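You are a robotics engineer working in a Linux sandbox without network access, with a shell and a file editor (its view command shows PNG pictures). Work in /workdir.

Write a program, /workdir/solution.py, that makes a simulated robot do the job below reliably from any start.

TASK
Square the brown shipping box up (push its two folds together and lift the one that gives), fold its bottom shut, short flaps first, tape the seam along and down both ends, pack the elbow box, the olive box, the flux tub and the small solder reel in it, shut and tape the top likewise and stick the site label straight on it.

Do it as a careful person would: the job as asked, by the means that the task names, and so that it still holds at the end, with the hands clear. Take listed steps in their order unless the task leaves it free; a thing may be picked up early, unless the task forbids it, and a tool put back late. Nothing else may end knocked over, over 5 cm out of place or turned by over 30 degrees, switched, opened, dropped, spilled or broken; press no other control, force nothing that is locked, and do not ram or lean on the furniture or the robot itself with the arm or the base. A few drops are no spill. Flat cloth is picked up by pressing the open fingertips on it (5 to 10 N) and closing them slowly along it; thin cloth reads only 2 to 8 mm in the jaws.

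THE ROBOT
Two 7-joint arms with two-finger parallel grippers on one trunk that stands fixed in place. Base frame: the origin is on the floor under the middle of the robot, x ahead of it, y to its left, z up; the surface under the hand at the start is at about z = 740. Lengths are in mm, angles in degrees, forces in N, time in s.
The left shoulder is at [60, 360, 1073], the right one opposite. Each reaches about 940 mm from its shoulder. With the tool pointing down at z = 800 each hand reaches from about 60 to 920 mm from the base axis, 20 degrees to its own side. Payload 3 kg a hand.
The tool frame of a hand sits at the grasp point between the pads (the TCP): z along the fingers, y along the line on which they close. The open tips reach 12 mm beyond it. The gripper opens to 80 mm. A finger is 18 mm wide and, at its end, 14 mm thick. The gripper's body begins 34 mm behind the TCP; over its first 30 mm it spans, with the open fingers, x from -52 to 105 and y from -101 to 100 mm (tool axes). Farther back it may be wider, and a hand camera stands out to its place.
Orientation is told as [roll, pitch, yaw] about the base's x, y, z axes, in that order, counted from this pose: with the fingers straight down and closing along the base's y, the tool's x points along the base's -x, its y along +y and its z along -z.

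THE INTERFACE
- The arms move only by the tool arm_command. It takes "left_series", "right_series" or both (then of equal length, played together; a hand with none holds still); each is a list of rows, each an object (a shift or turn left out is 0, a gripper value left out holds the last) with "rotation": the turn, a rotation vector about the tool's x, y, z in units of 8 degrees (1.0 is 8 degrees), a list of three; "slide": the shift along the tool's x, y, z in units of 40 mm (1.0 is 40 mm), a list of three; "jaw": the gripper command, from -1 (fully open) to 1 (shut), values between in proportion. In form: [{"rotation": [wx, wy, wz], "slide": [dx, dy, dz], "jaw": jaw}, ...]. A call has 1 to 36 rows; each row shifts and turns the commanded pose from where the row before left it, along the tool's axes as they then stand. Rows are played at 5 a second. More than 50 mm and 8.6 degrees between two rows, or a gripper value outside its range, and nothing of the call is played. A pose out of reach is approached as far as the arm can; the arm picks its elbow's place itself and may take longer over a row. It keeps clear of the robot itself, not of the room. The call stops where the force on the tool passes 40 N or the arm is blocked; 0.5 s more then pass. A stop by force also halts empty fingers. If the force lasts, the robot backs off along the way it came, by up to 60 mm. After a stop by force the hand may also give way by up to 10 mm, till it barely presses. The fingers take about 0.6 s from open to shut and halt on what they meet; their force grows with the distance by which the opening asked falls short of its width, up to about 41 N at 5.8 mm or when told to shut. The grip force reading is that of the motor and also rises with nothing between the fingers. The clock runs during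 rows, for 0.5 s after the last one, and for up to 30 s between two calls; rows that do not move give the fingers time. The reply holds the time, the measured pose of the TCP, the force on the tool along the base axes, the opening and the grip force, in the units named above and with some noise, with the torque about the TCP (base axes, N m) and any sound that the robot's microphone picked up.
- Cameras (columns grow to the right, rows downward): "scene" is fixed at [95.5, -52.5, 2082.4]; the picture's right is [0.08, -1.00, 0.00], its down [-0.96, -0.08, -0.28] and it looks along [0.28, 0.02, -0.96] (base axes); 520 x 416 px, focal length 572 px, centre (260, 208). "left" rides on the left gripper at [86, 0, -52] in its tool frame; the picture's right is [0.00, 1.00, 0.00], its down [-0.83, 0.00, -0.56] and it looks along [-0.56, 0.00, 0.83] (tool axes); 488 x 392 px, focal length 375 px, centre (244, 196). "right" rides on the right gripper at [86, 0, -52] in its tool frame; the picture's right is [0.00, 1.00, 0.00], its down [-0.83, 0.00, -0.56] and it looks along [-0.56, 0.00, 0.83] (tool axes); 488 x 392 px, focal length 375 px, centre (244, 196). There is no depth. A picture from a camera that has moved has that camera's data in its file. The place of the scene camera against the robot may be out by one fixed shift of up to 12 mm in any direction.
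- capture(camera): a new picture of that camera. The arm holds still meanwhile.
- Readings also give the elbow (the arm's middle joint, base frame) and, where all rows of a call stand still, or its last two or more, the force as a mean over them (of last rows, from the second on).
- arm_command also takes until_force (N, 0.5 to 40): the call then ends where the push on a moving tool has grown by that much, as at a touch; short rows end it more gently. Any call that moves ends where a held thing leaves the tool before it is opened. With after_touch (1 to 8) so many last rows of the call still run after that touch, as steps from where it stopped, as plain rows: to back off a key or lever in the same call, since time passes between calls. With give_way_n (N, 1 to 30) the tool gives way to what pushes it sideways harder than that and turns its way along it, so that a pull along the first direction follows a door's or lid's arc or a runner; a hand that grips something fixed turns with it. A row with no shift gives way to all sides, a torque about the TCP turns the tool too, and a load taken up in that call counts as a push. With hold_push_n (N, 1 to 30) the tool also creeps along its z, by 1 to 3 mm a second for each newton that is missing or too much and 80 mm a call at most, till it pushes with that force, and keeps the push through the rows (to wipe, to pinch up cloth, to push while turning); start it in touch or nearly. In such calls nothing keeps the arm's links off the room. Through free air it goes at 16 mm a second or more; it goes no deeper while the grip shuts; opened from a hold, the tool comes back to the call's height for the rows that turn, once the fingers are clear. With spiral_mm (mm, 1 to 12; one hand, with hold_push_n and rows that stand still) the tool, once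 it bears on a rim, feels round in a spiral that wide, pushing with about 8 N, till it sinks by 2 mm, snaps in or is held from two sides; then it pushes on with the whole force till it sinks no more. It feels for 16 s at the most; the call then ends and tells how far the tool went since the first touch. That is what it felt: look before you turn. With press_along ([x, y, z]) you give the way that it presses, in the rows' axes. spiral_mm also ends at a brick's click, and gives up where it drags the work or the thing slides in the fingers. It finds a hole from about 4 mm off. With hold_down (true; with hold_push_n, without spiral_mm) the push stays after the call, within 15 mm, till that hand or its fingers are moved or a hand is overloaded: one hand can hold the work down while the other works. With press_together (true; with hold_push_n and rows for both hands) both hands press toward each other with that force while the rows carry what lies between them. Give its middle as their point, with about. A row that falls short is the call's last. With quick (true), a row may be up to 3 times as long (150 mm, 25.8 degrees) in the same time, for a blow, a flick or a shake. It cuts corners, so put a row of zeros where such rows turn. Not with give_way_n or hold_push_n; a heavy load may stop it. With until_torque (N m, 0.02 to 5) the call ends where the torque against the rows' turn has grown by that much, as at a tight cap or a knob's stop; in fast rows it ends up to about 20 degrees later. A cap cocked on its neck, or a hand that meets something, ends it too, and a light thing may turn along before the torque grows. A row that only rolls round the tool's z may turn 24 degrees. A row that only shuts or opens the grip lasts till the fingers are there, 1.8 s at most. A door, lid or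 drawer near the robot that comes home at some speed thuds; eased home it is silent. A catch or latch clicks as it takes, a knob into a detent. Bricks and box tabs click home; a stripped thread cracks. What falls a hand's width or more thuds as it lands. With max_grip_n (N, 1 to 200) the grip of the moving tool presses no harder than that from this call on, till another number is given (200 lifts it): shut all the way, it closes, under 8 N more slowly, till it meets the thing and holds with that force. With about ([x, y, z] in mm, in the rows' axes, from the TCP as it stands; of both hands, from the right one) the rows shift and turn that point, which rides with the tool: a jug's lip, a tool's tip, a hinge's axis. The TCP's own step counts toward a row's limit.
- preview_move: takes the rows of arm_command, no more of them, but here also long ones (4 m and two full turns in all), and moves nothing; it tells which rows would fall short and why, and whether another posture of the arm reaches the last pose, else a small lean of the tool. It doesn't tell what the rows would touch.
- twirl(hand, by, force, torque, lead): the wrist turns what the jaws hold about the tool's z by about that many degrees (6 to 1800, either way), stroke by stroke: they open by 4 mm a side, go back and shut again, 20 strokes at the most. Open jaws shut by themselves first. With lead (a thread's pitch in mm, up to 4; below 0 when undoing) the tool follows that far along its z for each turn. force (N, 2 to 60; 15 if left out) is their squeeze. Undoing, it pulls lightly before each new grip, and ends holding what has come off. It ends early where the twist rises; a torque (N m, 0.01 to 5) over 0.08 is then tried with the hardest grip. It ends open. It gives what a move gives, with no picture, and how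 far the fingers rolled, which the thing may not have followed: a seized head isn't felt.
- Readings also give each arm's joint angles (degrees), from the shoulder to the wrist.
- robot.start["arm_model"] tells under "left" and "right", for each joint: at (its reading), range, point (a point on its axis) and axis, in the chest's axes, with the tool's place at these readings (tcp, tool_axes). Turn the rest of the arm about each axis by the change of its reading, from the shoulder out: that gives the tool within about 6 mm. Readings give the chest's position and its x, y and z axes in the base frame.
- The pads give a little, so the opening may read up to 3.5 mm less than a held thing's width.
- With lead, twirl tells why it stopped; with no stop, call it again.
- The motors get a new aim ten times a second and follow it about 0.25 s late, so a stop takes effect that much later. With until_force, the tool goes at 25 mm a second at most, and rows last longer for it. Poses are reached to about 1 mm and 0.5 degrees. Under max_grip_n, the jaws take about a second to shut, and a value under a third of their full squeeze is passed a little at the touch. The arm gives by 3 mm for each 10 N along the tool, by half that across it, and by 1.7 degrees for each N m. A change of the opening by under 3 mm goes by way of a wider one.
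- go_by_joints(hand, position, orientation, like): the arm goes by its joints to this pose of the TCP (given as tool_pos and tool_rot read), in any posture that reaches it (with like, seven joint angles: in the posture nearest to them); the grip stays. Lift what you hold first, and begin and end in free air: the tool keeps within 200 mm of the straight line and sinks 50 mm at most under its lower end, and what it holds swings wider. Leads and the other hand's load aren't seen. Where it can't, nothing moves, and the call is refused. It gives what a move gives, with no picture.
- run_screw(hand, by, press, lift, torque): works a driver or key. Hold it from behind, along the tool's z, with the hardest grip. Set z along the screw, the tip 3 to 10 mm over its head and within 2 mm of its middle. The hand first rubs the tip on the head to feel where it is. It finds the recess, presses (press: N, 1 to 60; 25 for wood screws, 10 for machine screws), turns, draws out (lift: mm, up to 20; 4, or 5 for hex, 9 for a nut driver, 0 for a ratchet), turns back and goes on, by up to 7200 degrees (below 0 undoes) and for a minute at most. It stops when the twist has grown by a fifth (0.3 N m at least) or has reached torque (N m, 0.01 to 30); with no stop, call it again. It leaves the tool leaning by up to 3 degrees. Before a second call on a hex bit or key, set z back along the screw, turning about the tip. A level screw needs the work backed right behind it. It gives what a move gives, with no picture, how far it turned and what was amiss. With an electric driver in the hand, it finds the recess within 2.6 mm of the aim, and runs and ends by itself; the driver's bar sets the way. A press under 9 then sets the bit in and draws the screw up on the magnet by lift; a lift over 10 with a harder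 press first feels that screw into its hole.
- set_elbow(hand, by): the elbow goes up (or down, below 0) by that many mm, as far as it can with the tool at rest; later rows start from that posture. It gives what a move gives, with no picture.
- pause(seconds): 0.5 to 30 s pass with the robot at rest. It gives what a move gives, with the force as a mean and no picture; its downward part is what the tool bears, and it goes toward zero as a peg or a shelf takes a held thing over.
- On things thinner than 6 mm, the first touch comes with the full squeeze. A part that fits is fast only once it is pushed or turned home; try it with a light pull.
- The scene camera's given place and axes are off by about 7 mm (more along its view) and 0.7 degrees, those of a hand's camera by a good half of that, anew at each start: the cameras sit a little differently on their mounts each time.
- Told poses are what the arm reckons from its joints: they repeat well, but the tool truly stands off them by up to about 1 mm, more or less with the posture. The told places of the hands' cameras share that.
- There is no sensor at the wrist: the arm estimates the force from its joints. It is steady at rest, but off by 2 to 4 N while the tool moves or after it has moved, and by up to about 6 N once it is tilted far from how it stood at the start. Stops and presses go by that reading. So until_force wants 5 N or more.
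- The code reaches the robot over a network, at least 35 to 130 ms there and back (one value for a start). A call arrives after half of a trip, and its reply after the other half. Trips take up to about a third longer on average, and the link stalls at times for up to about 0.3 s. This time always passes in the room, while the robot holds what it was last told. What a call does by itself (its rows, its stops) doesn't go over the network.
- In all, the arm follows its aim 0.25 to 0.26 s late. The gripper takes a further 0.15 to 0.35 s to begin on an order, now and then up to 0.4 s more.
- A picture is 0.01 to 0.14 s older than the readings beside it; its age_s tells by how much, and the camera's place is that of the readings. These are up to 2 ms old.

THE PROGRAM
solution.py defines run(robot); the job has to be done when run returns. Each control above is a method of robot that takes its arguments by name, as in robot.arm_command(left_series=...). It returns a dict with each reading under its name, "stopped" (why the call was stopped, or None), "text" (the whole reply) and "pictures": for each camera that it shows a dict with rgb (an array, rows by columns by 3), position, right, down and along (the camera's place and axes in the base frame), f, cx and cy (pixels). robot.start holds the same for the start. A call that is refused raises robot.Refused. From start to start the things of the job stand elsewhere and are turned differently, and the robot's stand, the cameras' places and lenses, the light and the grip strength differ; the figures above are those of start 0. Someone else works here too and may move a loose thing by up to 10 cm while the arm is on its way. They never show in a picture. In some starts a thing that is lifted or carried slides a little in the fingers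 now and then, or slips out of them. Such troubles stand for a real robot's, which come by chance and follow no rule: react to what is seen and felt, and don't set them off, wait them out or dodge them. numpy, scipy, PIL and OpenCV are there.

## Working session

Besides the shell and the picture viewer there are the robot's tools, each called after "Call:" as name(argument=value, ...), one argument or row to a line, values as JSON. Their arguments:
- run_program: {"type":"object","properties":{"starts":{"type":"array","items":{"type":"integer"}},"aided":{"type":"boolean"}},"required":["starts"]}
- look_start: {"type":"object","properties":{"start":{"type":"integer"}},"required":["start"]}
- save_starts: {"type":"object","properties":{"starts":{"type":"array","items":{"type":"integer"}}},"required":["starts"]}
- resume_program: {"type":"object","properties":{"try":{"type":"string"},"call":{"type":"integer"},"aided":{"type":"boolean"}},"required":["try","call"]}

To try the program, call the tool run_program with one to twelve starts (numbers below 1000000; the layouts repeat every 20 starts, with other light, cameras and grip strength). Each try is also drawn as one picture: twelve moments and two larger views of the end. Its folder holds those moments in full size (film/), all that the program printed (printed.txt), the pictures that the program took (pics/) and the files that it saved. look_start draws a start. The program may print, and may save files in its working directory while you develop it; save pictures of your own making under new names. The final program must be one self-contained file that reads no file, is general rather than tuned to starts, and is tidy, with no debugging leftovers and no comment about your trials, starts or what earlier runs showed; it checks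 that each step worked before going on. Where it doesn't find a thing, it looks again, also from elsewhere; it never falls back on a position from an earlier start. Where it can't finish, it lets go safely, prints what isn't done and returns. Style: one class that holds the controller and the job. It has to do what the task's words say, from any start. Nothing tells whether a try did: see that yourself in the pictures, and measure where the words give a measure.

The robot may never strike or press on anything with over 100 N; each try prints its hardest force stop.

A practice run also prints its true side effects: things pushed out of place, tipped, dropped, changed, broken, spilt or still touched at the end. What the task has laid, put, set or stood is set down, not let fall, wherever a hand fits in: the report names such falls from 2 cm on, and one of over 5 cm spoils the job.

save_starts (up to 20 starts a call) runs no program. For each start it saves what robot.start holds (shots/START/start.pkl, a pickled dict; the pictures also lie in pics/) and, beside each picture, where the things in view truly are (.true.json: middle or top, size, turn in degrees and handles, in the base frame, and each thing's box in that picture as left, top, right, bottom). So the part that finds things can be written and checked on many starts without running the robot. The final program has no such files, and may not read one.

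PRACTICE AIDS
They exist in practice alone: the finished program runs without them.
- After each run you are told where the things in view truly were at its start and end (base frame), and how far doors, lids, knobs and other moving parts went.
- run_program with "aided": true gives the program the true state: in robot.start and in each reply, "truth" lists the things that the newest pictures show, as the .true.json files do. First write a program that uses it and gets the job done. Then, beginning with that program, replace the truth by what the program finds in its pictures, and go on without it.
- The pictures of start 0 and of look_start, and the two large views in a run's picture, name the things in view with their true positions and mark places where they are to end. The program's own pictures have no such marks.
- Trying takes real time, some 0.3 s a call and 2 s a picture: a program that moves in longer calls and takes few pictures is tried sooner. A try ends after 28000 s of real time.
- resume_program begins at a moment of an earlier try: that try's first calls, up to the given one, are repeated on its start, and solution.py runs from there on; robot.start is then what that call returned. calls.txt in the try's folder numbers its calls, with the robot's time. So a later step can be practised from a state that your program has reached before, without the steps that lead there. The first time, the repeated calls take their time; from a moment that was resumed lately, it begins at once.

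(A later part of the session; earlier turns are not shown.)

```bash
cd /workdir; cat dev/p2.py dev/p3.py
```

```text
    # ---------------------------------------------------------------- squaring and turning the box

    @staticmethod
    def on_folds(place, opened, lift, squeeze, leans, slope=None):
        """Both hands at the two folds of the tube.

        Its wall creases are opened by an angle, its lower crease is lifted off the table, and its lower
        long wall has a slope (by default the one that keeps the folds level).
        """
        middle, u, _ = box_frame(place, TABLE + 4 + lift)
        if slope is None:
            slope = math.degrees(math.atan2(SHORT * sind(opened), LONG + SHORT * cosd(opened)))
        left = LONG * (-u * cosd(slope) + UP * sind(slope))
        right = SHORT * (u * cosd(opened - slope) + UP * sind(opened - slope))
        crease = middle - u * ((left + right) @ u) / 2
        inward = squeeze - 3 * sind(min(opened, 90))
        deep = np.interp(opened, (10, 30, 60, 120), (4, 3, 3, -6))
        return (touching(crease + left + u * inward, tool_axes(u * sind(leans[0]) - UP * cosd(leans[0]), -u),
                         (-9, 0, 10)),
                touching(crease + right - u * inward, tool_axes(-u * sind(leans[1]) - UP * cosd(leans[1]), u),
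                         (-9, 0, deep)))

    def find_flat_box(self):
        self.box = self.find('box', 'right', FLAT_BOX, self.box, 480, range(-40, 41, 10))
        return self.box

    def make_room(self):
        """Moves the gun and slides the flat box aside, as far as that is needed for the hands to fit beside it."""
        self.go_home('left')
        self.find_flat_box()
        tray = np.append(np.mean(list(self.items.values()), 0)[:2], self.items['olive box'][2])
        obstacles = self.obstacles() + [(outline(block([-108, 108], [-108, 108], [0]), tray), TRAY_RIM)]
        way = box_frame((0, 0, min(self.box[2], 0)), 0)[1]
        for shift in range(0, 61, 10):
            goal = self.box + way * shift
            if self.clearance(self.on_folds(goal, 2, 0, -5, (0, -8), 0)[0], 50, obstacles) > 3:
                break
        self.lying_place = vec(self.work_place[0], np.clip(goal[1], -240, -130), 0)
        self.elbow_room = np.vstack([outline(block([-136, 136], [-212, 0], [0]), goal),
                                     outline(block([-105, 105], [-255], [0]), goal),
                                     outline(block([-110, 110], [-260], [0]), self.lying_place)])
        self.ready_gun()
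        if shift:
            above = vec(self.box[0], self.box[1], TABLE + 40), turned(UP, self.box[2] + 90) @ FINGERS_DOWN
            self.travel(right=above, gap=50)
            self.attempt(right=[shifted(above, -UP * 30)], step=3, until_force=6)
            pressed = shifted(self.pose('right'), -UP * 2)
            self.move(right=[pressed, shifted(pressed, way * (shift + 3))], step=4)
            self.move(right=[shifted(self.aim['right'], UP * 40)], step=10, pressing=True)

    def square_up(self):
        """Squeezes the flat box open between its folds, overbends its creases and lays it down square."""
        flat = self.find_flat_box()

        def held_flat(lift, squeeze):
            return self.on_folds(flat, 2, lift, squeeze, (0, -8), None if lift else 0)

        def opening(angle):
            place = flat + (self.lying_place - flat) * np.clip((angle - 25) / 55, 0, 1)
            leans = (max(np.interp(angle, (20, 80), (0, 22)), 1.05 * angle - 95),
                     np.interp(angle, (20, 60, 100), (-8, 8, 0)))
            return self.on_folds(place, angle, np.interp(angle, (10, 45, 80, 100), (45, 25, 20, 2)),
                                 np.interp(angle, (60, 100), (4, 1)), leans)

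        beside = held_flat(0, -6)
        self.travel(*(shifted(pose, UP * 110) for pose in beside), gap=50)
        self.move_both([[shifted(pose, UP * 50) for pose in beside]], step=25)
        if not self.attempt(*([pose] for pose in beside), step=4, until_force=10):
            if self.pose('left')[0][2] > beside[0][0][2] + 2.5:
                raise Trouble('the fingers did not get down beside the box')
        self.move_both([held_flat(0, 1.5)], step=4, pressing=True)
        self.move_both([held_flat(45, 1.5), held_flat(45, 3), held_flat(45, 4)], step=10, pressing=True)
        self.move_both([opening(angle) for angle in np.arange(4, 131, 3)], pressing=True)
        self.pause(8)
        laying = ((130, 44, 41, 0), (115, 40, 40, 0), (100, 34, 40, -5), (90, 26, 38, -10), (87, 16, 36, -10),
                  (86, 9, 34, -10), (85, 4, 28, -10))
        self.move_both([self.on_folds(self.lying_place, angle, 1, 2, leans, slope)
                        for angle, slope, *leans in laying], step=10, pressing=True)
        apart = vec(0, 15, 6)
        self.move([shifted(self.aim['left'], apart), shifted(self.aim['left'], vec(0, 20, 200))],
                  [shifted(self.aim['right'], vec(0, -30, 6)), shifted(self.aim['right'], vec(0, -40, 60))],
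                  step=15, pressing=True)
        self.box = self.lying_place
        self.go_home('left')
        self.find_box(carton(1, (0, 0), (0, 0)))

    @staticmethod
    def on_end_walls(quarters, place, angle, lift, half):
        """Both hands at the end walls of the box, which is rolled on by an angle from so many quarter turns."""
        bottom, spot, first, leans, _ = TURNS[quarters]
        corners = np.vstack(carton(quarters, bottom, (0, 0))['brown'])
        corners -= UP * corners[:4, 2].mean()
        roll = turned((0, 1, 0), angle)
        middle, u, v = box_frame(place, TABLE + lift - (corners @ roll.T)[:, 2].min())
        across, _, high = roll @ vec(spot[0], 0, spot[1])
        camera_side = UP * cosd(first - angle) - v * sind(first - angle)
        lean = np.interp(angle, (0, 90), leans)
        return [touching(middle + v * across + UP * high - side * u * half,
                         tool_axes(side * u * cosd(lean) - camera_side * sind(lean), camera_side), (9, 0, 12))
                for side in (1, -1)]

    def quarter_turn(self, quarters, goal):
        """Clamps the box by its end walls and rolls it a quarter turn away from the robot onto a new place."""
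        start, (bottom, *_, gap) = self.box, TURNS[quarters]

        def clamp(angle, lift, half):
            place = start + (goal - start) * np.clip((angle - 15) / 65, 0, 1)
            return self.on_end_walls(quarters, place, angle, lift, half)

        tight = HALF_U - 9
        for hand, pose in zip(HANDS, clamp(0, 220, 170)):
            self.reach(hand, pose, CLAMPING[hand])
        self.move_both([clamp(0, 100, 150), clamp(0, 0, 150)], step=30, gap=gap)
        self.move_both([clamp(0, 0, HALF_U + 5)], step=10)
        self.move_both([clamp(0, 0, tight)], step=3, pressing=True)
        self.move_both([clamp(0, 20, tight)] + [clamp(angle, 20, tight) for angle in range(5, 91, 5)],
                       step=20, pressing=True)
        self.move_both([clamp(90, -1, tight)], step=5, pressing=True)
        self.pause(2)
        self.move_both([clamp(90, -1, HALF_U + 4)], step=3, pressing=True)
        self.move_both([clamp(90, 0, 140), clamp(90, 130, 160)], step=25)
        self.box = goal
        self.go_home()
        self.expect_box(carton(quarters + 1, bottom, (0, 0)), carton(quarters, bottom, (0, 0)))

    def turn_bottom_up(self):
        self.quarter_turn(1, self.work_place)

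    def turn_on_its_side(self):
        self.find_box(carton(2, (90, 90), (0, 0)))
        self.quarter_turn(2, self.lying_place)

    def turn_upright(self):
        self.quarter_turn(3, self.work_place)

    # ---------------------------------------------------------------- flaps

    def on_short_flaps(self, rim, angle, lift=0):
        """Both open hands with their inner fingers on the short flaps, their cameras clear of the long ones."""
        middle, u, v = box_frame(self.box, rim - 4)
        radius = np.interp(angle, (0, 15, 90, 105), (75, 72, 36, 34))
        inward = radius * sind(angle) - CARD * cosd(angle) - np.interp(angle, (80, 100), (7, -7))
        height = radius * cosd(angle) + CARD * sind(angle) + lift
        return [touching(middle - side * u * (LONG / 2 - inward) + UP * height,
                         tool_axes(-UP, -v * cosd(12) - side * u * sind(12)), (0, -side * 47, 12)) for side in (1, -1)]

    def on_long_flaps(self, rim, angle, lift=0, inside=False):
        """Both shut hands on the long flaps, the left one on the near flap."""
        middle, u, v = box_frame(self.box, rim)
        radius = np.interp(angle, (0, 90), (72, 60))
        inward = radius * sind(angle) + (12 if inside else -12 - CARD * cosd(angle))
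        height = radius * cosd(angle) + (0 if inside else CARD * sind(angle)) + lift
        return [touching(middle - side * (v * (SHORT / 2 - inward) + u * (45 + lift / 2)) + UP * height,
                         tool_axes(side * u * sind(20) - UP * cosd(20), -side * u), (9, 0, 12)) for side in (1, -1)]

    def fold_flaps(self, rim, long_flaps_at):
        """Overbends the short flaps so that they stay down, then folds the long ones over them."""
        for overbend in (156, 162, 166):
            self.travel(*self.on_short_flaps(rim, -15, 50), gap=80)
            self.move_both([self.on_short_flaps(rim, -15)], step=25)
            self.move_both([self.on_short_flaps(rim, angle) for angle in [*range(0, 150, 15), overbend]],
                           step=15, pressing=True)
            self.pause(10)
            self.move_both([self.on_short_flaps(rim, 125), self.on_short_flaps(rim, 90, 10),
                            self.on_short_flaps(rim, 90, 130)], step=25, pressing=True)
            first = long_flaps_at - 14
            self.travel(*self.on_long_flaps(rim, first, 50), gap=0)
            self.move_both([self.on_long_flaps(rim, angle) for angle in np.arange(first, 1, 7)], step=20)
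            if self.attempt(*zip(*(self.on_long_flaps(rim, angle) for angle in (10, 20, 30, 40))),
                            pressing=True, until_force=15):
                break
            self.move_both([self.on_long_flaps(rim, first), self.on_long_flaps(rim, first, 60)], step=20)
        else:
            raise Trouble('the long flaps catch on the short ones')
        self.move_both([self.on_long_flaps(rim, angle) for angle in (50, 60, 75, 88, 93)], step=15, pressing=True)
        self.pause(10)
        self.move_both([self.on_long_flaps(rim, 60), self.on_long_flaps(rim, 30), self.on_long_flaps(rim, 20, 60)],
                       step=20, pressing=True)
        self.go_home()

    def fold_bottom(self):
        self.fold_flaps(RIM_INVERTED, 0)
        self.expect_box(carton(2, (88, 52), (0, 0)), carton(2, (88, 0), (0, 0)), carton(2, (0, 0), (0, 0)))

    # ---------------------------------------------------------------- taping

    def on_gun_handle(self, tipped, lift=0, reach=GUN_REACH):
        """The right hand on the handle of the gun, which is tipped up on its roller by an angle.

        The hand starts upright and leans to meet the gun, with which it is in line from GUN_IN_LINE on.
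        """
        axes = turned(UP, self.gun[2])
        nose = vec(GUN_ROLLER[0] + ROLLER_RADIUS, GUN_GRIP[1], 0)
        grip = nose + turned((0, 1, 0), tipped) @ vec(-reach - ROLLER_RADIUS, 0, GUN_LEVEL - TABLE)
        lean = np.interp(tipped, (0, GUN_IN_LINE, 90), (0, 90 - GUN_IN_LINE, 0))
        return (vec(self.gun[0], self.gun[1], TABLE + lift) + axes @ grip,
                axes @ turned((0, 1, 0), -lean) @ turned(UP, 180) @ FINGERS_DOWN)

    def carry_gun(self, goal):
        """Moves the lying gun to another place, just clear of the table."""
        def above(place, lift, ahead=0):
            axes = turned(UP, place[2])
            spot = axes @ vec(ahead - 65, GUN_GRIP[1], GUN_LEVEL + lift)
            return vec(place[0], place[1], 0) + spot, axes @ FINGERS_DOWN

        self.travel(right=above(self.gun, 70, 50), height=1000, gap=60)
        self.move(right=[above(self.gun, 40), above(self.gun, 0)], step=10)
        self.grip('right', 0)
        if not 17 < self.opening('right') < 27:
            raise Trouble('the tape gun was missed')
        self.move(right=[above(self.gun, 4), above(goal, 4), above(goal, 0)], step=10)
        self.gun = goal
        self.grip('right', 60)
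        self.move(right=[above(goal, 40), above(goal, 70, 50)], step=25)
        self.find_gun()

    def gun_lies_well(self, place, margin=0):
        """Whether a place for the gun suits the arm that picks it up and leaves room for the work on the box."""
        grip = outline(np.array([GUN_GRIP]), place)[0]
        return (math.dist(grip, SHOULDER['right']) > NEAREST_GRIP + margin and -35 < place[2] < 12
                and all(depth_in(self.elbow_room, point) < -margin for point in outline(GUN_OUTLINE, place)))

    def ready_gun(self):
        """Finds the gun and, unless it lies well, carries it to the nearest free place that does."""
        self.find_gun()
        if self.gun_home is None:
            self.gun_home = self.gun
        if self.gun_lies_well(self.gun):
            return
        covered = outline(GUN_OUTLINE, self.gun)

        def cost(place):
            points = [(x, y, TABLE) for x, y in outline(GUN_OUTLINE, place) if depth_in(covered, (x, y)) < -30]
            table = self.sample(self.view['colours']['table'], np.reshape(points, (-1, 3)))
            return math.hypot(*(place - self.gun_home)[:2] * (2, 1)) + 40 * np.sum(table < 0)

        places = [vec(self.gun_home[0] + dx, self.gun_home[1] + dy, np.clip(self.gun_home[2], -25, 5))
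                  for dx in (-20, 0, 20, 40) for dy in range(0, -200, -10)]
        places = [place for place in places if self.gun_lies_well(place, 10)]
        if not places:
            raise Trouble('there is no room for the tape gun')
        self.carry_gun(min(places, key=cost))

    def take_gun(self):
        """Tips the gun up in a loose grip till it is in line with the fingers, grips it hard and measures it."""
        self.ready_gun()
        self.reach('right', self.on_gun_handle(0, 260, GUN_REACH - 70), ELBOW_WIDE)
        self.move(right=[self.on_gun_handle(0, 70, GUN_REACH - 70)], gap=60)
        self.move(right=[self.on_gun_handle(0)], step=20)
        self.grip('right', 0, 15)
        if not 17 < self.opening('right') < 27:
            raise Trouble('the tape gun was missed')
        self.move(right=[self.on_gun_handle(angle) for angle in np.linspace(0, GUN_IN_LINE, 15)], pressing=True)
        self.grip('right', 0)
        upright = shifted(self.on_gun_handle(90), -110 * box_frame(self.gun, 0)[2])
        self.move(right=[self.on_gun_handle(GUN_IN_LINE, 15), shifted(upright, UP * 12)], step=25)
        if self.attempt(right=[shifted(upright, -UP * 20)], step=2, until_force=6):
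            raise Trouble('the tape gun did not touch the table')
        reach = self.pose('right')[0][2] - TABLE - ROLLER_RADIUS
        self.move(right=[shifted(upright, UP * 60)], step=20)
        self.sight_gun(reach)

    def sight_gun(self, reach=None):
        """Measures by the red core of its roll how the gun sits in the fingers.

        The first time, its reach from the fingers to the roller's axis has to be given.
        """
        view = self.look('right')
        position, axes = self.pose('right')
        self.handle_width = self.opening('right')
        mask = cv2.morphologyEx((view['colours']['red'] > 0).astype(np.uint8), cv2.MORPH_CLOSE, np.ones((3, 3)))
        for border in cv2.findContours(mask, cv2.RETR_EXTERNAL, cv2.CHAIN_APPROX_NONE)[0]:
            left, top, width, height = cv2.boundingRect(border)
            if 95 < width < 190 and 20 < height < 110 and 60 < left < 190 and top > 0:
                break
        else:
            raise Trouble('the tape gun sits askew in the fingers')
        middle, size, _ = cv2.fitEllipse(border)
        eye = (view['position'] - position) @ axes
        ray = view['axes'] @ np.append(middle - view['middle'], view['focal']) @ axes / max(size)
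        core_to_roller = vec(*GUN_ROLLER) - GUN_CORE
        if reach is not None:
            self.core_size = (reach - core_to_roller[0] - eye[2]) / ray[2]
        core = eye + ray * self.core_size
        core[1] = GUN_GRIP[1] - GUN_CORE[1]
        self.gun_in_tool = turned((0, 1, 0), math.degrees(math.atan2(core[0] - GUN_CORE[2], core[2]))) @ GUN_HANGING
        self.roller_in_tool = core + self.gun_in_tool @ core_to_roller

    def put_gun_back(self):
        """Stands the gun on its roller where it came from and lays it down in a loose grip."""
        reach = self.roller_in_tool[2]
        self.travel(right=self.on_gun_handle(GUN_IN_LINE, 25, reach), height=1100)
        self.attempt(right=[self.on_gun_handle(GUN_IN_LINE, -3, reach)], step=4, until_force=6)
        self.grip('right', 0, 15)
        self.move(right=[self.on_gun_handle(angle, 0, reach) for angle in np.linspace(GUN_IN_LINE - 3, 0, 18)])
        self.grip('right', 60)
        self.move(right=[self.on_gun_handle(0, 70, reach - 70)], step=25)

    def on_roller(self, top, along, height, lean=0, across=0):
        """The right hand that puts the axis of the gun's roller at a place by the box's top."""
        middle, u, v = box_frame(self.box, top)
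        nose, back = u * sind(lean) - UP * cosd(lean), -u * cosd(lean) - UP * sind(lean)
        axes = np.column_stack([nose, back, np.cross(nose, back)]) @ self.gun_in_tool.T
        return touching(middle + u * along + UP * height + v * across, axes, self.roller_in_tool)

    def on_seam(self, top, height, back=0):
        """The open left hand with a finger on each long flap, leaning away from where the tape starts."""
        middle, u, v = box_frame(self.box, top + height)
        along = (u * cosd(125) + v * sind(125)) * sind(47) - UP * cosd(47)
        return touching(middle + u * (40 - back / 3) - v * back, tool_axes(along, UP), (-9, 0, 12))

    def on_left_end(self, top, height):
        """The open left hand on the top at its left end, a finger on each side of the tape."""
        middle, u, _ = box_frame(self.box, top + height)
        return touching(middle - u * 85, tool_axes(u * sind(30) - UP * cosd(30), -u), (9, 0, 12))

    def roll(self, top, *places, **options):
        self.move(right=[self.on_roller(top, *place) for place in places], **options)

    def roller_lift(self):
        """How far the arm has given way upwards at the roller."""
        (position, axes), (aim, aimed_axes) = self.pose('right'), self.aim['right']
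        return (position - aim + (axes - aimed_axes) @ self.roller_in_tool)[2]

    def prised(self):
        """The angle by which the gun has tilted in the fingers, as told by how far it has prised them open."""
        return max(self.opening('right') - self.handle_width, 0) / GAP_PER_DEGREE

    def roller_place(self, top, side):
        """Where the roller truly is, along the seam and in height, while it bears on the wall at one side."""
        middle, u, v = box_frame(self.box, top)
        position, axes = self.pose('right')
        roller = position + turned(v, -side * self.prised()) @ axes @ self.roller_in_tool - middle
        return roller @ u, roller[2]

    def bear_on_wall(self, top, side, height, push):
        """Rolls to a height on an end wall while pushing so much deeper, and tells whether tape was laid."""
        along, now = self.roller_place(top, side)
        if side * along < ROLLER_ON_WALL - 25:
            raise Trouble('the box gives way to the tape gun')
        shift = UP * (height - now) - side * push * box_frame(self.box, 0)[1]
        self.move(right=[shifted(self.aim['right'], shift)], step=4, pressing=True)
        return 'rip' in self.heard()

    def stick_on_wall(self, top, side, height, push):
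        """Pushes the roller deeper step by step till the tape is heard to stick."""
        while not self.bear_on_wall(top, side, height, push):
            if self.prised() > MOST_PRISED:
                raise Trouble('the tape does not stick')

    def start_tape(self, top):
        """Presses the tape on the left wall and rolls it up onto the top, while the left hand holds the flaps shut."""
        wall = -ROLLER_ON_WALL
        self.roll(top, (wall - 15, 0, 3), (wall - 10, -TAIL, 3), step=25)
        self.roll(top, (wall + 8, -TAIL, 3), step=4, pressing=True)
        self.stick_on_wall(top, -1, -TAIL, 6)
        self.bear_on_wall(top, -1, -TAIL, 3)
        self.bear_on_wall(top, -1, -5, 3)
        wall = max(wall, self.roller_place(top, -1)[0] - 6)
        self.roll(top, (wall + 4, -5), (wall + 4, 28), (wall + 38, 28), (wall + 38, 22), step=8, pressing=True)
        for height in range(19, 0, -3):
            self.roll(top, (wall + 38, height), step=3, pressing=True)
            if self.roller_lift() > 3:
                break
        else:
            raise Trouble('the tape gun did not get onto the top')
        self.roller_in_tool[2] += self.roller_place(top, 0)[1] - ROLLER_RADIUS - 0.5

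    def tape_seam(self, top):
        """Rolls along the seam with the handle about above the roller, so that the push does not tilt the gun."""
        self.roll(top, (-60, 8, -5), (0, 7.5, -10), (60, 7, -15), step=10, pressing=True)
        if 'rip' not in self.heard():
            raise Trouble('no tape was laid along the seam')
        behind = 60 - self.roller_place(top, -1)[0]
        self.roll(top, (110 + behind, 6, -18), step=10, pressing=True)

    def end_tape(self, top):
        """Rolls the tape over the right edge and down the wall, and cuts it by raising the gun's handle.

        The gun lies nearly level, so that most of its push runs along it.
        """
        wall = ROLLER_ON_WALL
        self.roll(top, (112, 8, END_LEAN), step=10, turn=4, pressing=True)
        for beyond in (6, 14, 22):
            self.roll(top, (wall + beyond, 12, END_LEAN), (wall + beyond, -2, END_LEAN), step=6, pressing=True)
            if self.roller_lift() < -2:
                break
        else:
            raise Trouble('the tape gun did not get off the top')
        self.stick_on_wall(top, 1, -9, 2)
        self.bear_on_wall(top, 1, -28, 2)
        for push in (1, 2, 2, 2):
            if self.bear_on_wall(top, 1, -TAIL, push) or self.prised() > MOST_PRISED:
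                break
        wall = self.roller_place(top, 1)[0]
        self.roll(top, (wall - 8, -TAIL, -41), step=6, turn=3, pressing=True)
        self.roll(top, (wall + 65, -TAIL, -37), step=10, pressing=True)

    def run_tape(self, top):
        """Rolls the tape up the left wall, along the seam and down the right wall, and cuts it there."""
        ready = self.on_roller(top, 350, 110, 0, 25)
        self.move(right=[(np.append((self.pose('right')[0][:2] + ready[0][:2]) / 2, 1230), self.aim['right'][1]), ready])
        self.travel(left=self.on_seam(top, 70, 110), height=top + 130, gap=80)
        self.swing('left', self.on_seam(top, 70, 110), like=ELBOW_BACK)
        self.move([self.on_seam(top, 45, 110)])
        self.roll(top, (220, 85, -20, 25), (-ROLLER_ON_WALL - 25, 85, -20, 25), (-ROLLER_ON_WALL - 25, 40))
        self.move([self.on_seam(top, 70, 60), self.on_seam(top, 70)], step=30)
        self.move([self.on_seam(top, 20), self.on_seam(top, -8)], step=10)
        self.start_tape(top)
        self.move([self.on_seam(top, 25), self.on_seam(top, 25, 110)], step=20)
        self.tape_seam(top)
        self.move([self.on_seam(top, 60, 150), shifted(self.on_left_end(top, 60), vec(-100, 60, 0)),
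                   self.on_left_end(top, 30)])
        self.move([self.on_left_end(top, -6)], step=10)
        self.end_tape(top)
        self.roll(top, (ROLLER_ON_WALL + 120, 20, -20))
        self.move([self.on_left_end(top, 40)], step=20)
        self.go_home('left')

    def tape_holds(self, top):
        """Looks from both ends whether the tape runs along the whole seam and down both walls."""
        middle, u, v = box_frame(self.box, top)
        seam = [middle + u * along for along in range(-105, 106, 15)]
        along_seam, down_walls = [], []
        for hand, side in zip(HANDS, (-1, 1)):
            axes = tool_axes(-UP * cosd(12) - side * u * sind(12), side * u)
            self.travel(**{hand: touching(middle + side * u * 300 + UP * 200, axes, CAMERA_IN_TOOL)}, gap=80)
            view = self.look(hand)
            points = np.array(seam + [middle + side * u * HALF_U - UP * depth for depth in (12, 22, 32)])
            on, *beside = (self.sample(view['warmth'], points + v * across) for across in (0, -55, 55))
            taped = on - np.mean(beside, 0) > 0.25
            along_seam.append(taped[:len(seam)])
            down_walls.append(taped[len(seam):])
        self.go_home()
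        return np.any(along_seam, 0).all() and np.all(down_walls)

    def tape(self, top, shape):
        self.find_box(shape)
        self.take_gun()
        self.run_tape(top)
        self.put_gun_back()
        if not self.tape_holds(top):
            raise Trouble('the tape does not run the whole way')

    def tape_bottom(self):
        self.tape(TOP_INVERTED, carton(2, (88, 52), (0, 0)))

    def tape_top(self):
        self.tape(TOP_UPRIGHT, carton(0, (90, 90), (88, 52)))

    def return_gun(self):
        """Brings the gun back to its own place, if it had to be moved to be picked up."""
        self.find_gun()
        if math.dist(self.gun[:2], self.gun_home[:2]) > 15 or abs(wrap(self.gun[2] - self.gun_home[2])) > 8:
            self.carry_gun(self.gun_home)
        self.go_home()
```

```bash
cd /workdir; cat dev/p4.py dev/p5.py dev/p9.py dev/harness.py
```

```text
    # ---------------------------------------------------------------- packing

    def spread_flaps(self):
        """Bends the long flaps outwards, to make way for the hand."""
        self.travel(*self.on_long_flaps(RIM_UPRIGHT, 10, 50, True), gap=0)
        self.move_both([self.on_long_flaps(RIM_UPRIGHT, angle, 0, True) for angle in (10, 0, -15, -30, -45)], step=15)
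        self.pause(5)
        self.move_both([self.on_long_flaps(RIM_UPRIGHT, 0, 0, True), self.on_long_flaps(RIM_UPRIGHT, 0, 60, True)],
                       step=20)
        self.find_open_box()

    def find_open_box(self):
        self.go_home()
        self.find_box(carton(0, (90, 90), (0, SPREAD)))
        self.go_home('right')

    def grasp(self, name, offset):
        """The pose and opening for taking an item that leave the hand most room, and the width gripped."""
        length, width, height = ITEMS[name][:3]
        place = self.items[name]
        obstacles = self.obstacles(but=name)
        obstacles.append((outline(block([-120, 120], [-HALF_U, HALF_U], [0]), self.box), RIM_UPRIGHT + FLAP))
        options = []
        for turn in range(0, 360, 15 if length == width else 90 if length < 60 else 180):
            yaw = wrap(place[2] + turn + 90) - 90
            across = width if turn % 180 == 0 else length
            for depth in (21, 16, 12):
                top = vec(place[0], place[1], TRAY_FLOOR + height)
                pose = touching(top, turned(UP, yaw) @ FINGERS_DOWN, (offset, 0, 12 - depth))
                room = self.clearance(pose, across + 20, obstacles)
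                merit = min(room, 10) + depth / 3 - abs(yaw + 70) / 100 - 20 * (not -235 < yaw < 50)
                options.append((merit, len(options), pose, across))
        return max(options)[2:]

    def pick(self, name, offset):
        """Takes an item with its middle so far from the fingers' line, and returns the pose and the width gripped."""
        for _ in range(3):
            self.find_item(name)
            pose, width = self.grasp(name, offset)
            self.travel(left=shifted(pose, UP * 110), height=1000, gap=80)
            if self.still_there('left', item_top(name), self.items[name], range(0, 360, 15)):
                break
        self.move([shifted(pose, UP * 35)], gap=width + 20)
        if not self.attempt([pose], step=5, until_force=8):
            raise Trouble(f'the fingers came down on the {name}')
        self.grip('left', 0, 30)
        if abs(self.opening('left') - width) > 6:
            raise Trouble(f'the {name} was missed')
        return pose, width

    def pack(self, name):
        across, base = ITEMS[name][4:]
        hand_across = across if base else np.clip(across, -26, 26)
        pose, width = self.pick(name, -abs(across - hand_across))
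        level = TABLE + CARD + (ITEMS[base][2] if base else 0)
        middle, _, v = box_frame(self.box, pose[0][2] + level - TRAY_FLOOR)
        goal = middle + v * hand_across, tool_axes(-UP, -v * np.sign(across))
        self.travel(left=shifted(goal, UP * (RIM_UPRIGHT + FLAP + 15 - level)), height=pose[0][2] + 205)
        self.move([shifted(goal, UP * 25)], step=20)
        if self.attempt([shifted(goal, -UP * 10)], step=2, until_force=6):
            raise Trouble(f'the {name} found nothing to stand on')
        if self.pose('left')[0][2] > goal[0][2] + 18:
            raise Trouble(f'the {name} did not get down into the box')
        self.grip('left', width + 18)
        self.move([shifted(goal, UP * 60), shifted(goal, UP * (RIM_UPRIGHT + FLAP - level))], step=30)
        del self.items[name]

    def fold_top(self):
        self.find_open_box()
        self.fold_flaps(RIM_UPRIGHT, SPREAD)
        self.expect_box(*(carton(0, (90, 90), flaps) for flaps in ((88, 52), (88, 0), (0, 0))))

    # ---------------------------------------------------------------- labelling

    def on_label(self, back, up):
        """The right hand, one finger above the other, at the end of the label that juts out of the feeder."""
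        middle, u, v = box_frame(self.label, LABEL_LEVEL + up)
        return touching(middle + v * (17 - LABEL_LENGTH / 2 - back),
                        tool_axes(v * cosd(35) - UP * sind(35), -u), (0, 0, 12))

    def laying_label(self, slope, tilt, free_length, back=0, up=0):
        """The right hand with the label, which slopes down to where its far end belongs on the near flap."""
        middle, u, v = box_frame(self.box, TOP_UPRIGHT + 2 + up)
        far_end = middle + v * LABEL_ACROSS + u * (LABEL_LENGTH / 2 + 5 - back)
        return touching(far_end + free_length * (UP * sind(slope) - u * cosd(slope)),
                        tool_axes(u * cosd(tilt) - UP * sind(tilt), v), (0, 0, 12))

    def stick_label(self):
        """Peels the label off the feeder and lays it on the near flap, far end first."""
        self.go_home()
        self.find_box(carton(0, (90, 90), (90, 90)))
        self.go_home('right')
        self.label = self.find('label', 'left', LABEL_ON_FEEDER, self.label, 330, range(-40, 41, 10), 12)
        self.travel(left=(vec(*HOME['left']) + (-50, 180, 0), FINGERS_DOWN))
        self.travel(right=(vec(520, -100, 1100), FINGERS_DOWN), gap=30)
        self.swing('right', (vec(520, -50, 1080), self.on_label(0, 0)[1]), like=REACHING_AHEAD)
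        self.move(right=[self.on_label(40, 150), self.on_label(40, 30)], step=30)
        self.move(right=[self.on_label(25, 2), self.on_label(0, 2), self.on_label(-2, 11)], step=8)
        self.grip('right', 0)
        self.move(right=[self.on_label(0, 30), self.on_label(5, 60), self.on_label(20, 110)], step=5)
        self.travel(right=self.laying_label(44, 35, 97, up=25), height=980)
        arc = ((44, 35, 97), (36, 40, 96), (28, 45, 95), (20, 50, 95), (13, 54, 94), (8, 56, 93))
        self.move(right=[self.laying_label(*stage) for stage in arc], step=3, turn=2)
        self.move(right=[self.laying_label(*arc[-1], -4, 4)], step=4, gap=12)
        self.pause(0.5)
        self.move(right=[self.laying_label(*arc[-1], *away) for away in ((10, 8), (25, 15), (45, 40))], step=4)
        self.press_label(self.check_label())

    def check_label(self):
        middle, _, v = box_frame(self.box, TOP_UPRIGHT)
        expected = middle + v * LABEL_ACROSS
        self.travel(right=self.viewpoint('right', expected, 330), gap=42)
        place, match = self.fit(self.look('right'), label_sheet(TOP_UPRIGHT), (*expected[:2], self.box[2] + 90))
        if match < 0.5:
            raise Trouble('the label is not on the box')
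        return place - (0, 0, 90)

    def press_label(self, place):
        """Presses the label down with both fingertips, spot by spot."""
        middle, u, v = box_frame(place, TOP_UPRIGHT + 12)
        axes = tool_axes(-UP, -v)
        self.travel(right=(middle + UP * 12, axes), gap=42)
        self.attempt(right=[(middle - UP * 8, axes)], step=2, until_force=6)
        middle[2] = self.pose('right')[0][2]
        for across in (0, -24, 24):
            spots = [middle + v * across + u * along for along in (21, 7, -7, -21)]
            self.move(right=[(middle + UP * 6, axes)] + [(spot + UP * height, axes) for spot in spots
                                                         for height in (6, 3, 1, -1, -3, -5, -5, -5, 6, 6)], step=25)
        self.move(right=[shifted(self.aim['right'], UP * 60)])
        self.check_label()

    # ---------------------------------------------------------------- the job

    def steps(self):
        return [('find the things', self.survey),
                ('make room', self.make_room),
                ('square the box up', self.square_up),
                ('turn its bottom up', self.turn_bottom_up),
                ('fold its bottom shut', self.fold_bottom),
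                ('tape its bottom', self.tape_bottom),
                ('turn it on its side', self.turn_on_its_side),
                ('turn it upright', self.turn_upright),
                ('spread its flaps', self.spread_flaps),
                *((f'pack the {name}', lambda name=name: self.pack(name)) for name in ITEMS),
                ('fold its top shut', self.fold_top),
                ('tape its top', self.tape_top),
                ('stick the label on', self.stick_label),
                ('return the tape gun', self.return_gun)]

    def work(self):
        steps = self.steps()
        for number, (_, step) in enumerate(steps):
            try:
                step()
            except (Trouble, self.robot.Refused) as trouble:
                print(f'Stopped: {trouble}. Not done:', ', '.join(name for name, _ in steps[number:]))
                return


def run(robot):
    Packer(robot).work()

# ======== development harness ========
import pickle, base64, sys, traceback
np.set_printoptions(suppress=True, precision=1, linewidth=200)
class Counted:
    def __init__(s, r): s.r = r; s.n = 0; s.start = r.start; s.Refused = r.Refused
    def __getattr__(s, k):
        def f(**kw):
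            s.n += 1; return getattr(s.r, k)(**kw)
        return f
class Dev(Packer):
    truth = {}
    def where(s): return [f'{f.name}:{f.lineno}' for f in traceback.extract_stack() if f.name not in ('where', 'roll', 'attempt', 'move', 'move_both', 'note', 'log')][-1]
    def log(s, *a): print(f'[{s.robot.n} {s.where()}]', *a)
    def note(s, reply):
        super().note(reply)
        for l in reply['text'].splitlines():
            if (l.startswith('heard') and 'rip' not in l) or 'leant' in l or 'out of reach' in l: s.log(l[:260])
        if reply.get('stopped'): s.log('STOP', reply['stopped'].replace('the force on the tool changed by as much as was asked; the commanded pose now l', 'touch#').split('#')[0][:110], s.pose('left')[0], s.pose('right')[0])
        for h in HANDS:
            q = np.array(reply.get(h + '_joint angles', [0, 0, 0, 90, 0, 90, 0]))
            m = np.minimum(q - vec(-164, -99, -164, 6, -164, -33, -209), vec(164, 99, 164, 174, 164, 179, 119) - q).min()
            if m < 8 and np.abs(q - getattr(s, 'q' + h, 0)).max() > 8: s.log('LIMIT', h, q); setattr(s, 'q' + h, q)
        if 'out of reach' in reply['text'] or VERBOSE > 1: s.log(*[vec(*reply[h + k]).round().astype(int) for h in HANDS for k in ('_tool_pos', '_joint angles', '_elbow')])
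        return reply
    def attempt(s, *a, **k):
        r = super().attempt(*a, **k)
        if k.get('pressing') and VERBOSE and 'tape' not in s.where() and 'wall' not in s.where(): s.log('F', s.force('left'), s.force('right'), s.opening('left'), s.opening('right'))
        return r
    def swing(s, h, *a, **k):
        q = vec(*s.readings[h + '_joint angles']); super().swing(h, *a, **k); s.log('swing', h, q.round(), vec(*s.readings[h + '_joint angles']).round())
    def capture(s, hand):
        r = s.robot.capture(camera=hand); s.truth = {t['name'].replace('brown shipping ', ''): t for t in r.get('truth') or []}
        return r['pictures'][hand]
    def find(s, name, *a, **k):
        p = super().find(name, *a, **k); T = s.truth
        ang = ' '.join(''.join(w[0] for w in k.split()[1:]) + '=%.0f' % v['now'] for k, v in sorted(T.items()) if 'now' in v and abs(v['now']) > 0.6) if name == 'box' else ''
        t = T.get({'box': 'box inside', 'label': 'site label', 'tape gun': 'red tape gun'}.get(name, name), {})
        print(f'[{s.robot.n}] found', name, p, 'true', t.get('top', t.get('centre')), t.get('yaw'), ang); return p
    def sight_gun(s, reach=None):
        super().sight_gun(reach); s.log('gun reach', reach and round(reach, 1), s.roller_in_tool, 'grip', s.readings['right_finger_force'])
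    def still_there(s, *a):
        r = super().still_there(*a)
        if not r: s.log('MOVED')
        return r
    def check_label(s):
        r = super().check_label(); s.log('label', r, s.box, s.truth.get('site label')); return r
    def roll(s, top, *places, **k):
        super().roll(top, *places, **k)
        position, axes = s.pose('right'); m, u, v = box_frame(s.box, top); q = position + axes @ s.roller_in_tool - m
        s.log('roller', vec(*places[-1]), vec(q @ u, q[2], q @ v), s.opening('right'), s.force('right'), s.force('left'), s.heard()[7:])
    def bear_on_wall(s, top, side, *a):
        r = super().bear_on_wall(top, side, *a); s.log('   wall', a, vec(*s.roller_place(top, side)), 'pry %.1f' % s.prised(), s.force('right'), s.heard()[7:]); return r
    def work(s):
        steps = s.steps(); first = 0
        if STATE:
            first, s.robot.n, state = pickle.loads(base64.b64decode(STATE)); s.__dict__.update(state)
        for i, (name, step) in list(enumerate(steps + [('end', None)]))[first:]:
            state = {k: v for k, v in s.__dict__.items() if k not in ('robot', 'readings', 'truth', 'view')}
            pickle.dump((i, s.robot.n, state), open(f'state{i}.pkl', 'wb'))
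            if step is None or i > LAST: print('DONE'); break
            print(f'== {i} {name} (call {s.robot.n})')
            try: step()
            except (Trouble, s.robot.Refused) as e:
                print('TROUBLE', name, e, [f'{f.name}:{f.lineno}' for f in traceback.extract_tb(e.__traceback__)][1:-1]); return
            if i == 0: print('box', s.box, 'gun', s.gun, 'label', s.label, 'work', s.work_place, 'mount', *s.mount_error.values())
import builtins
LOG = open('log.txt', 'w')
def print(*a):
    builtins.print(*a, file=LOG, flush=True)
    if str(a[0]).startswith(('TROUBLE', 'DONE')): builtins.print(*a)
def run(robot):
    Dev(Counted(robot)).work()
```

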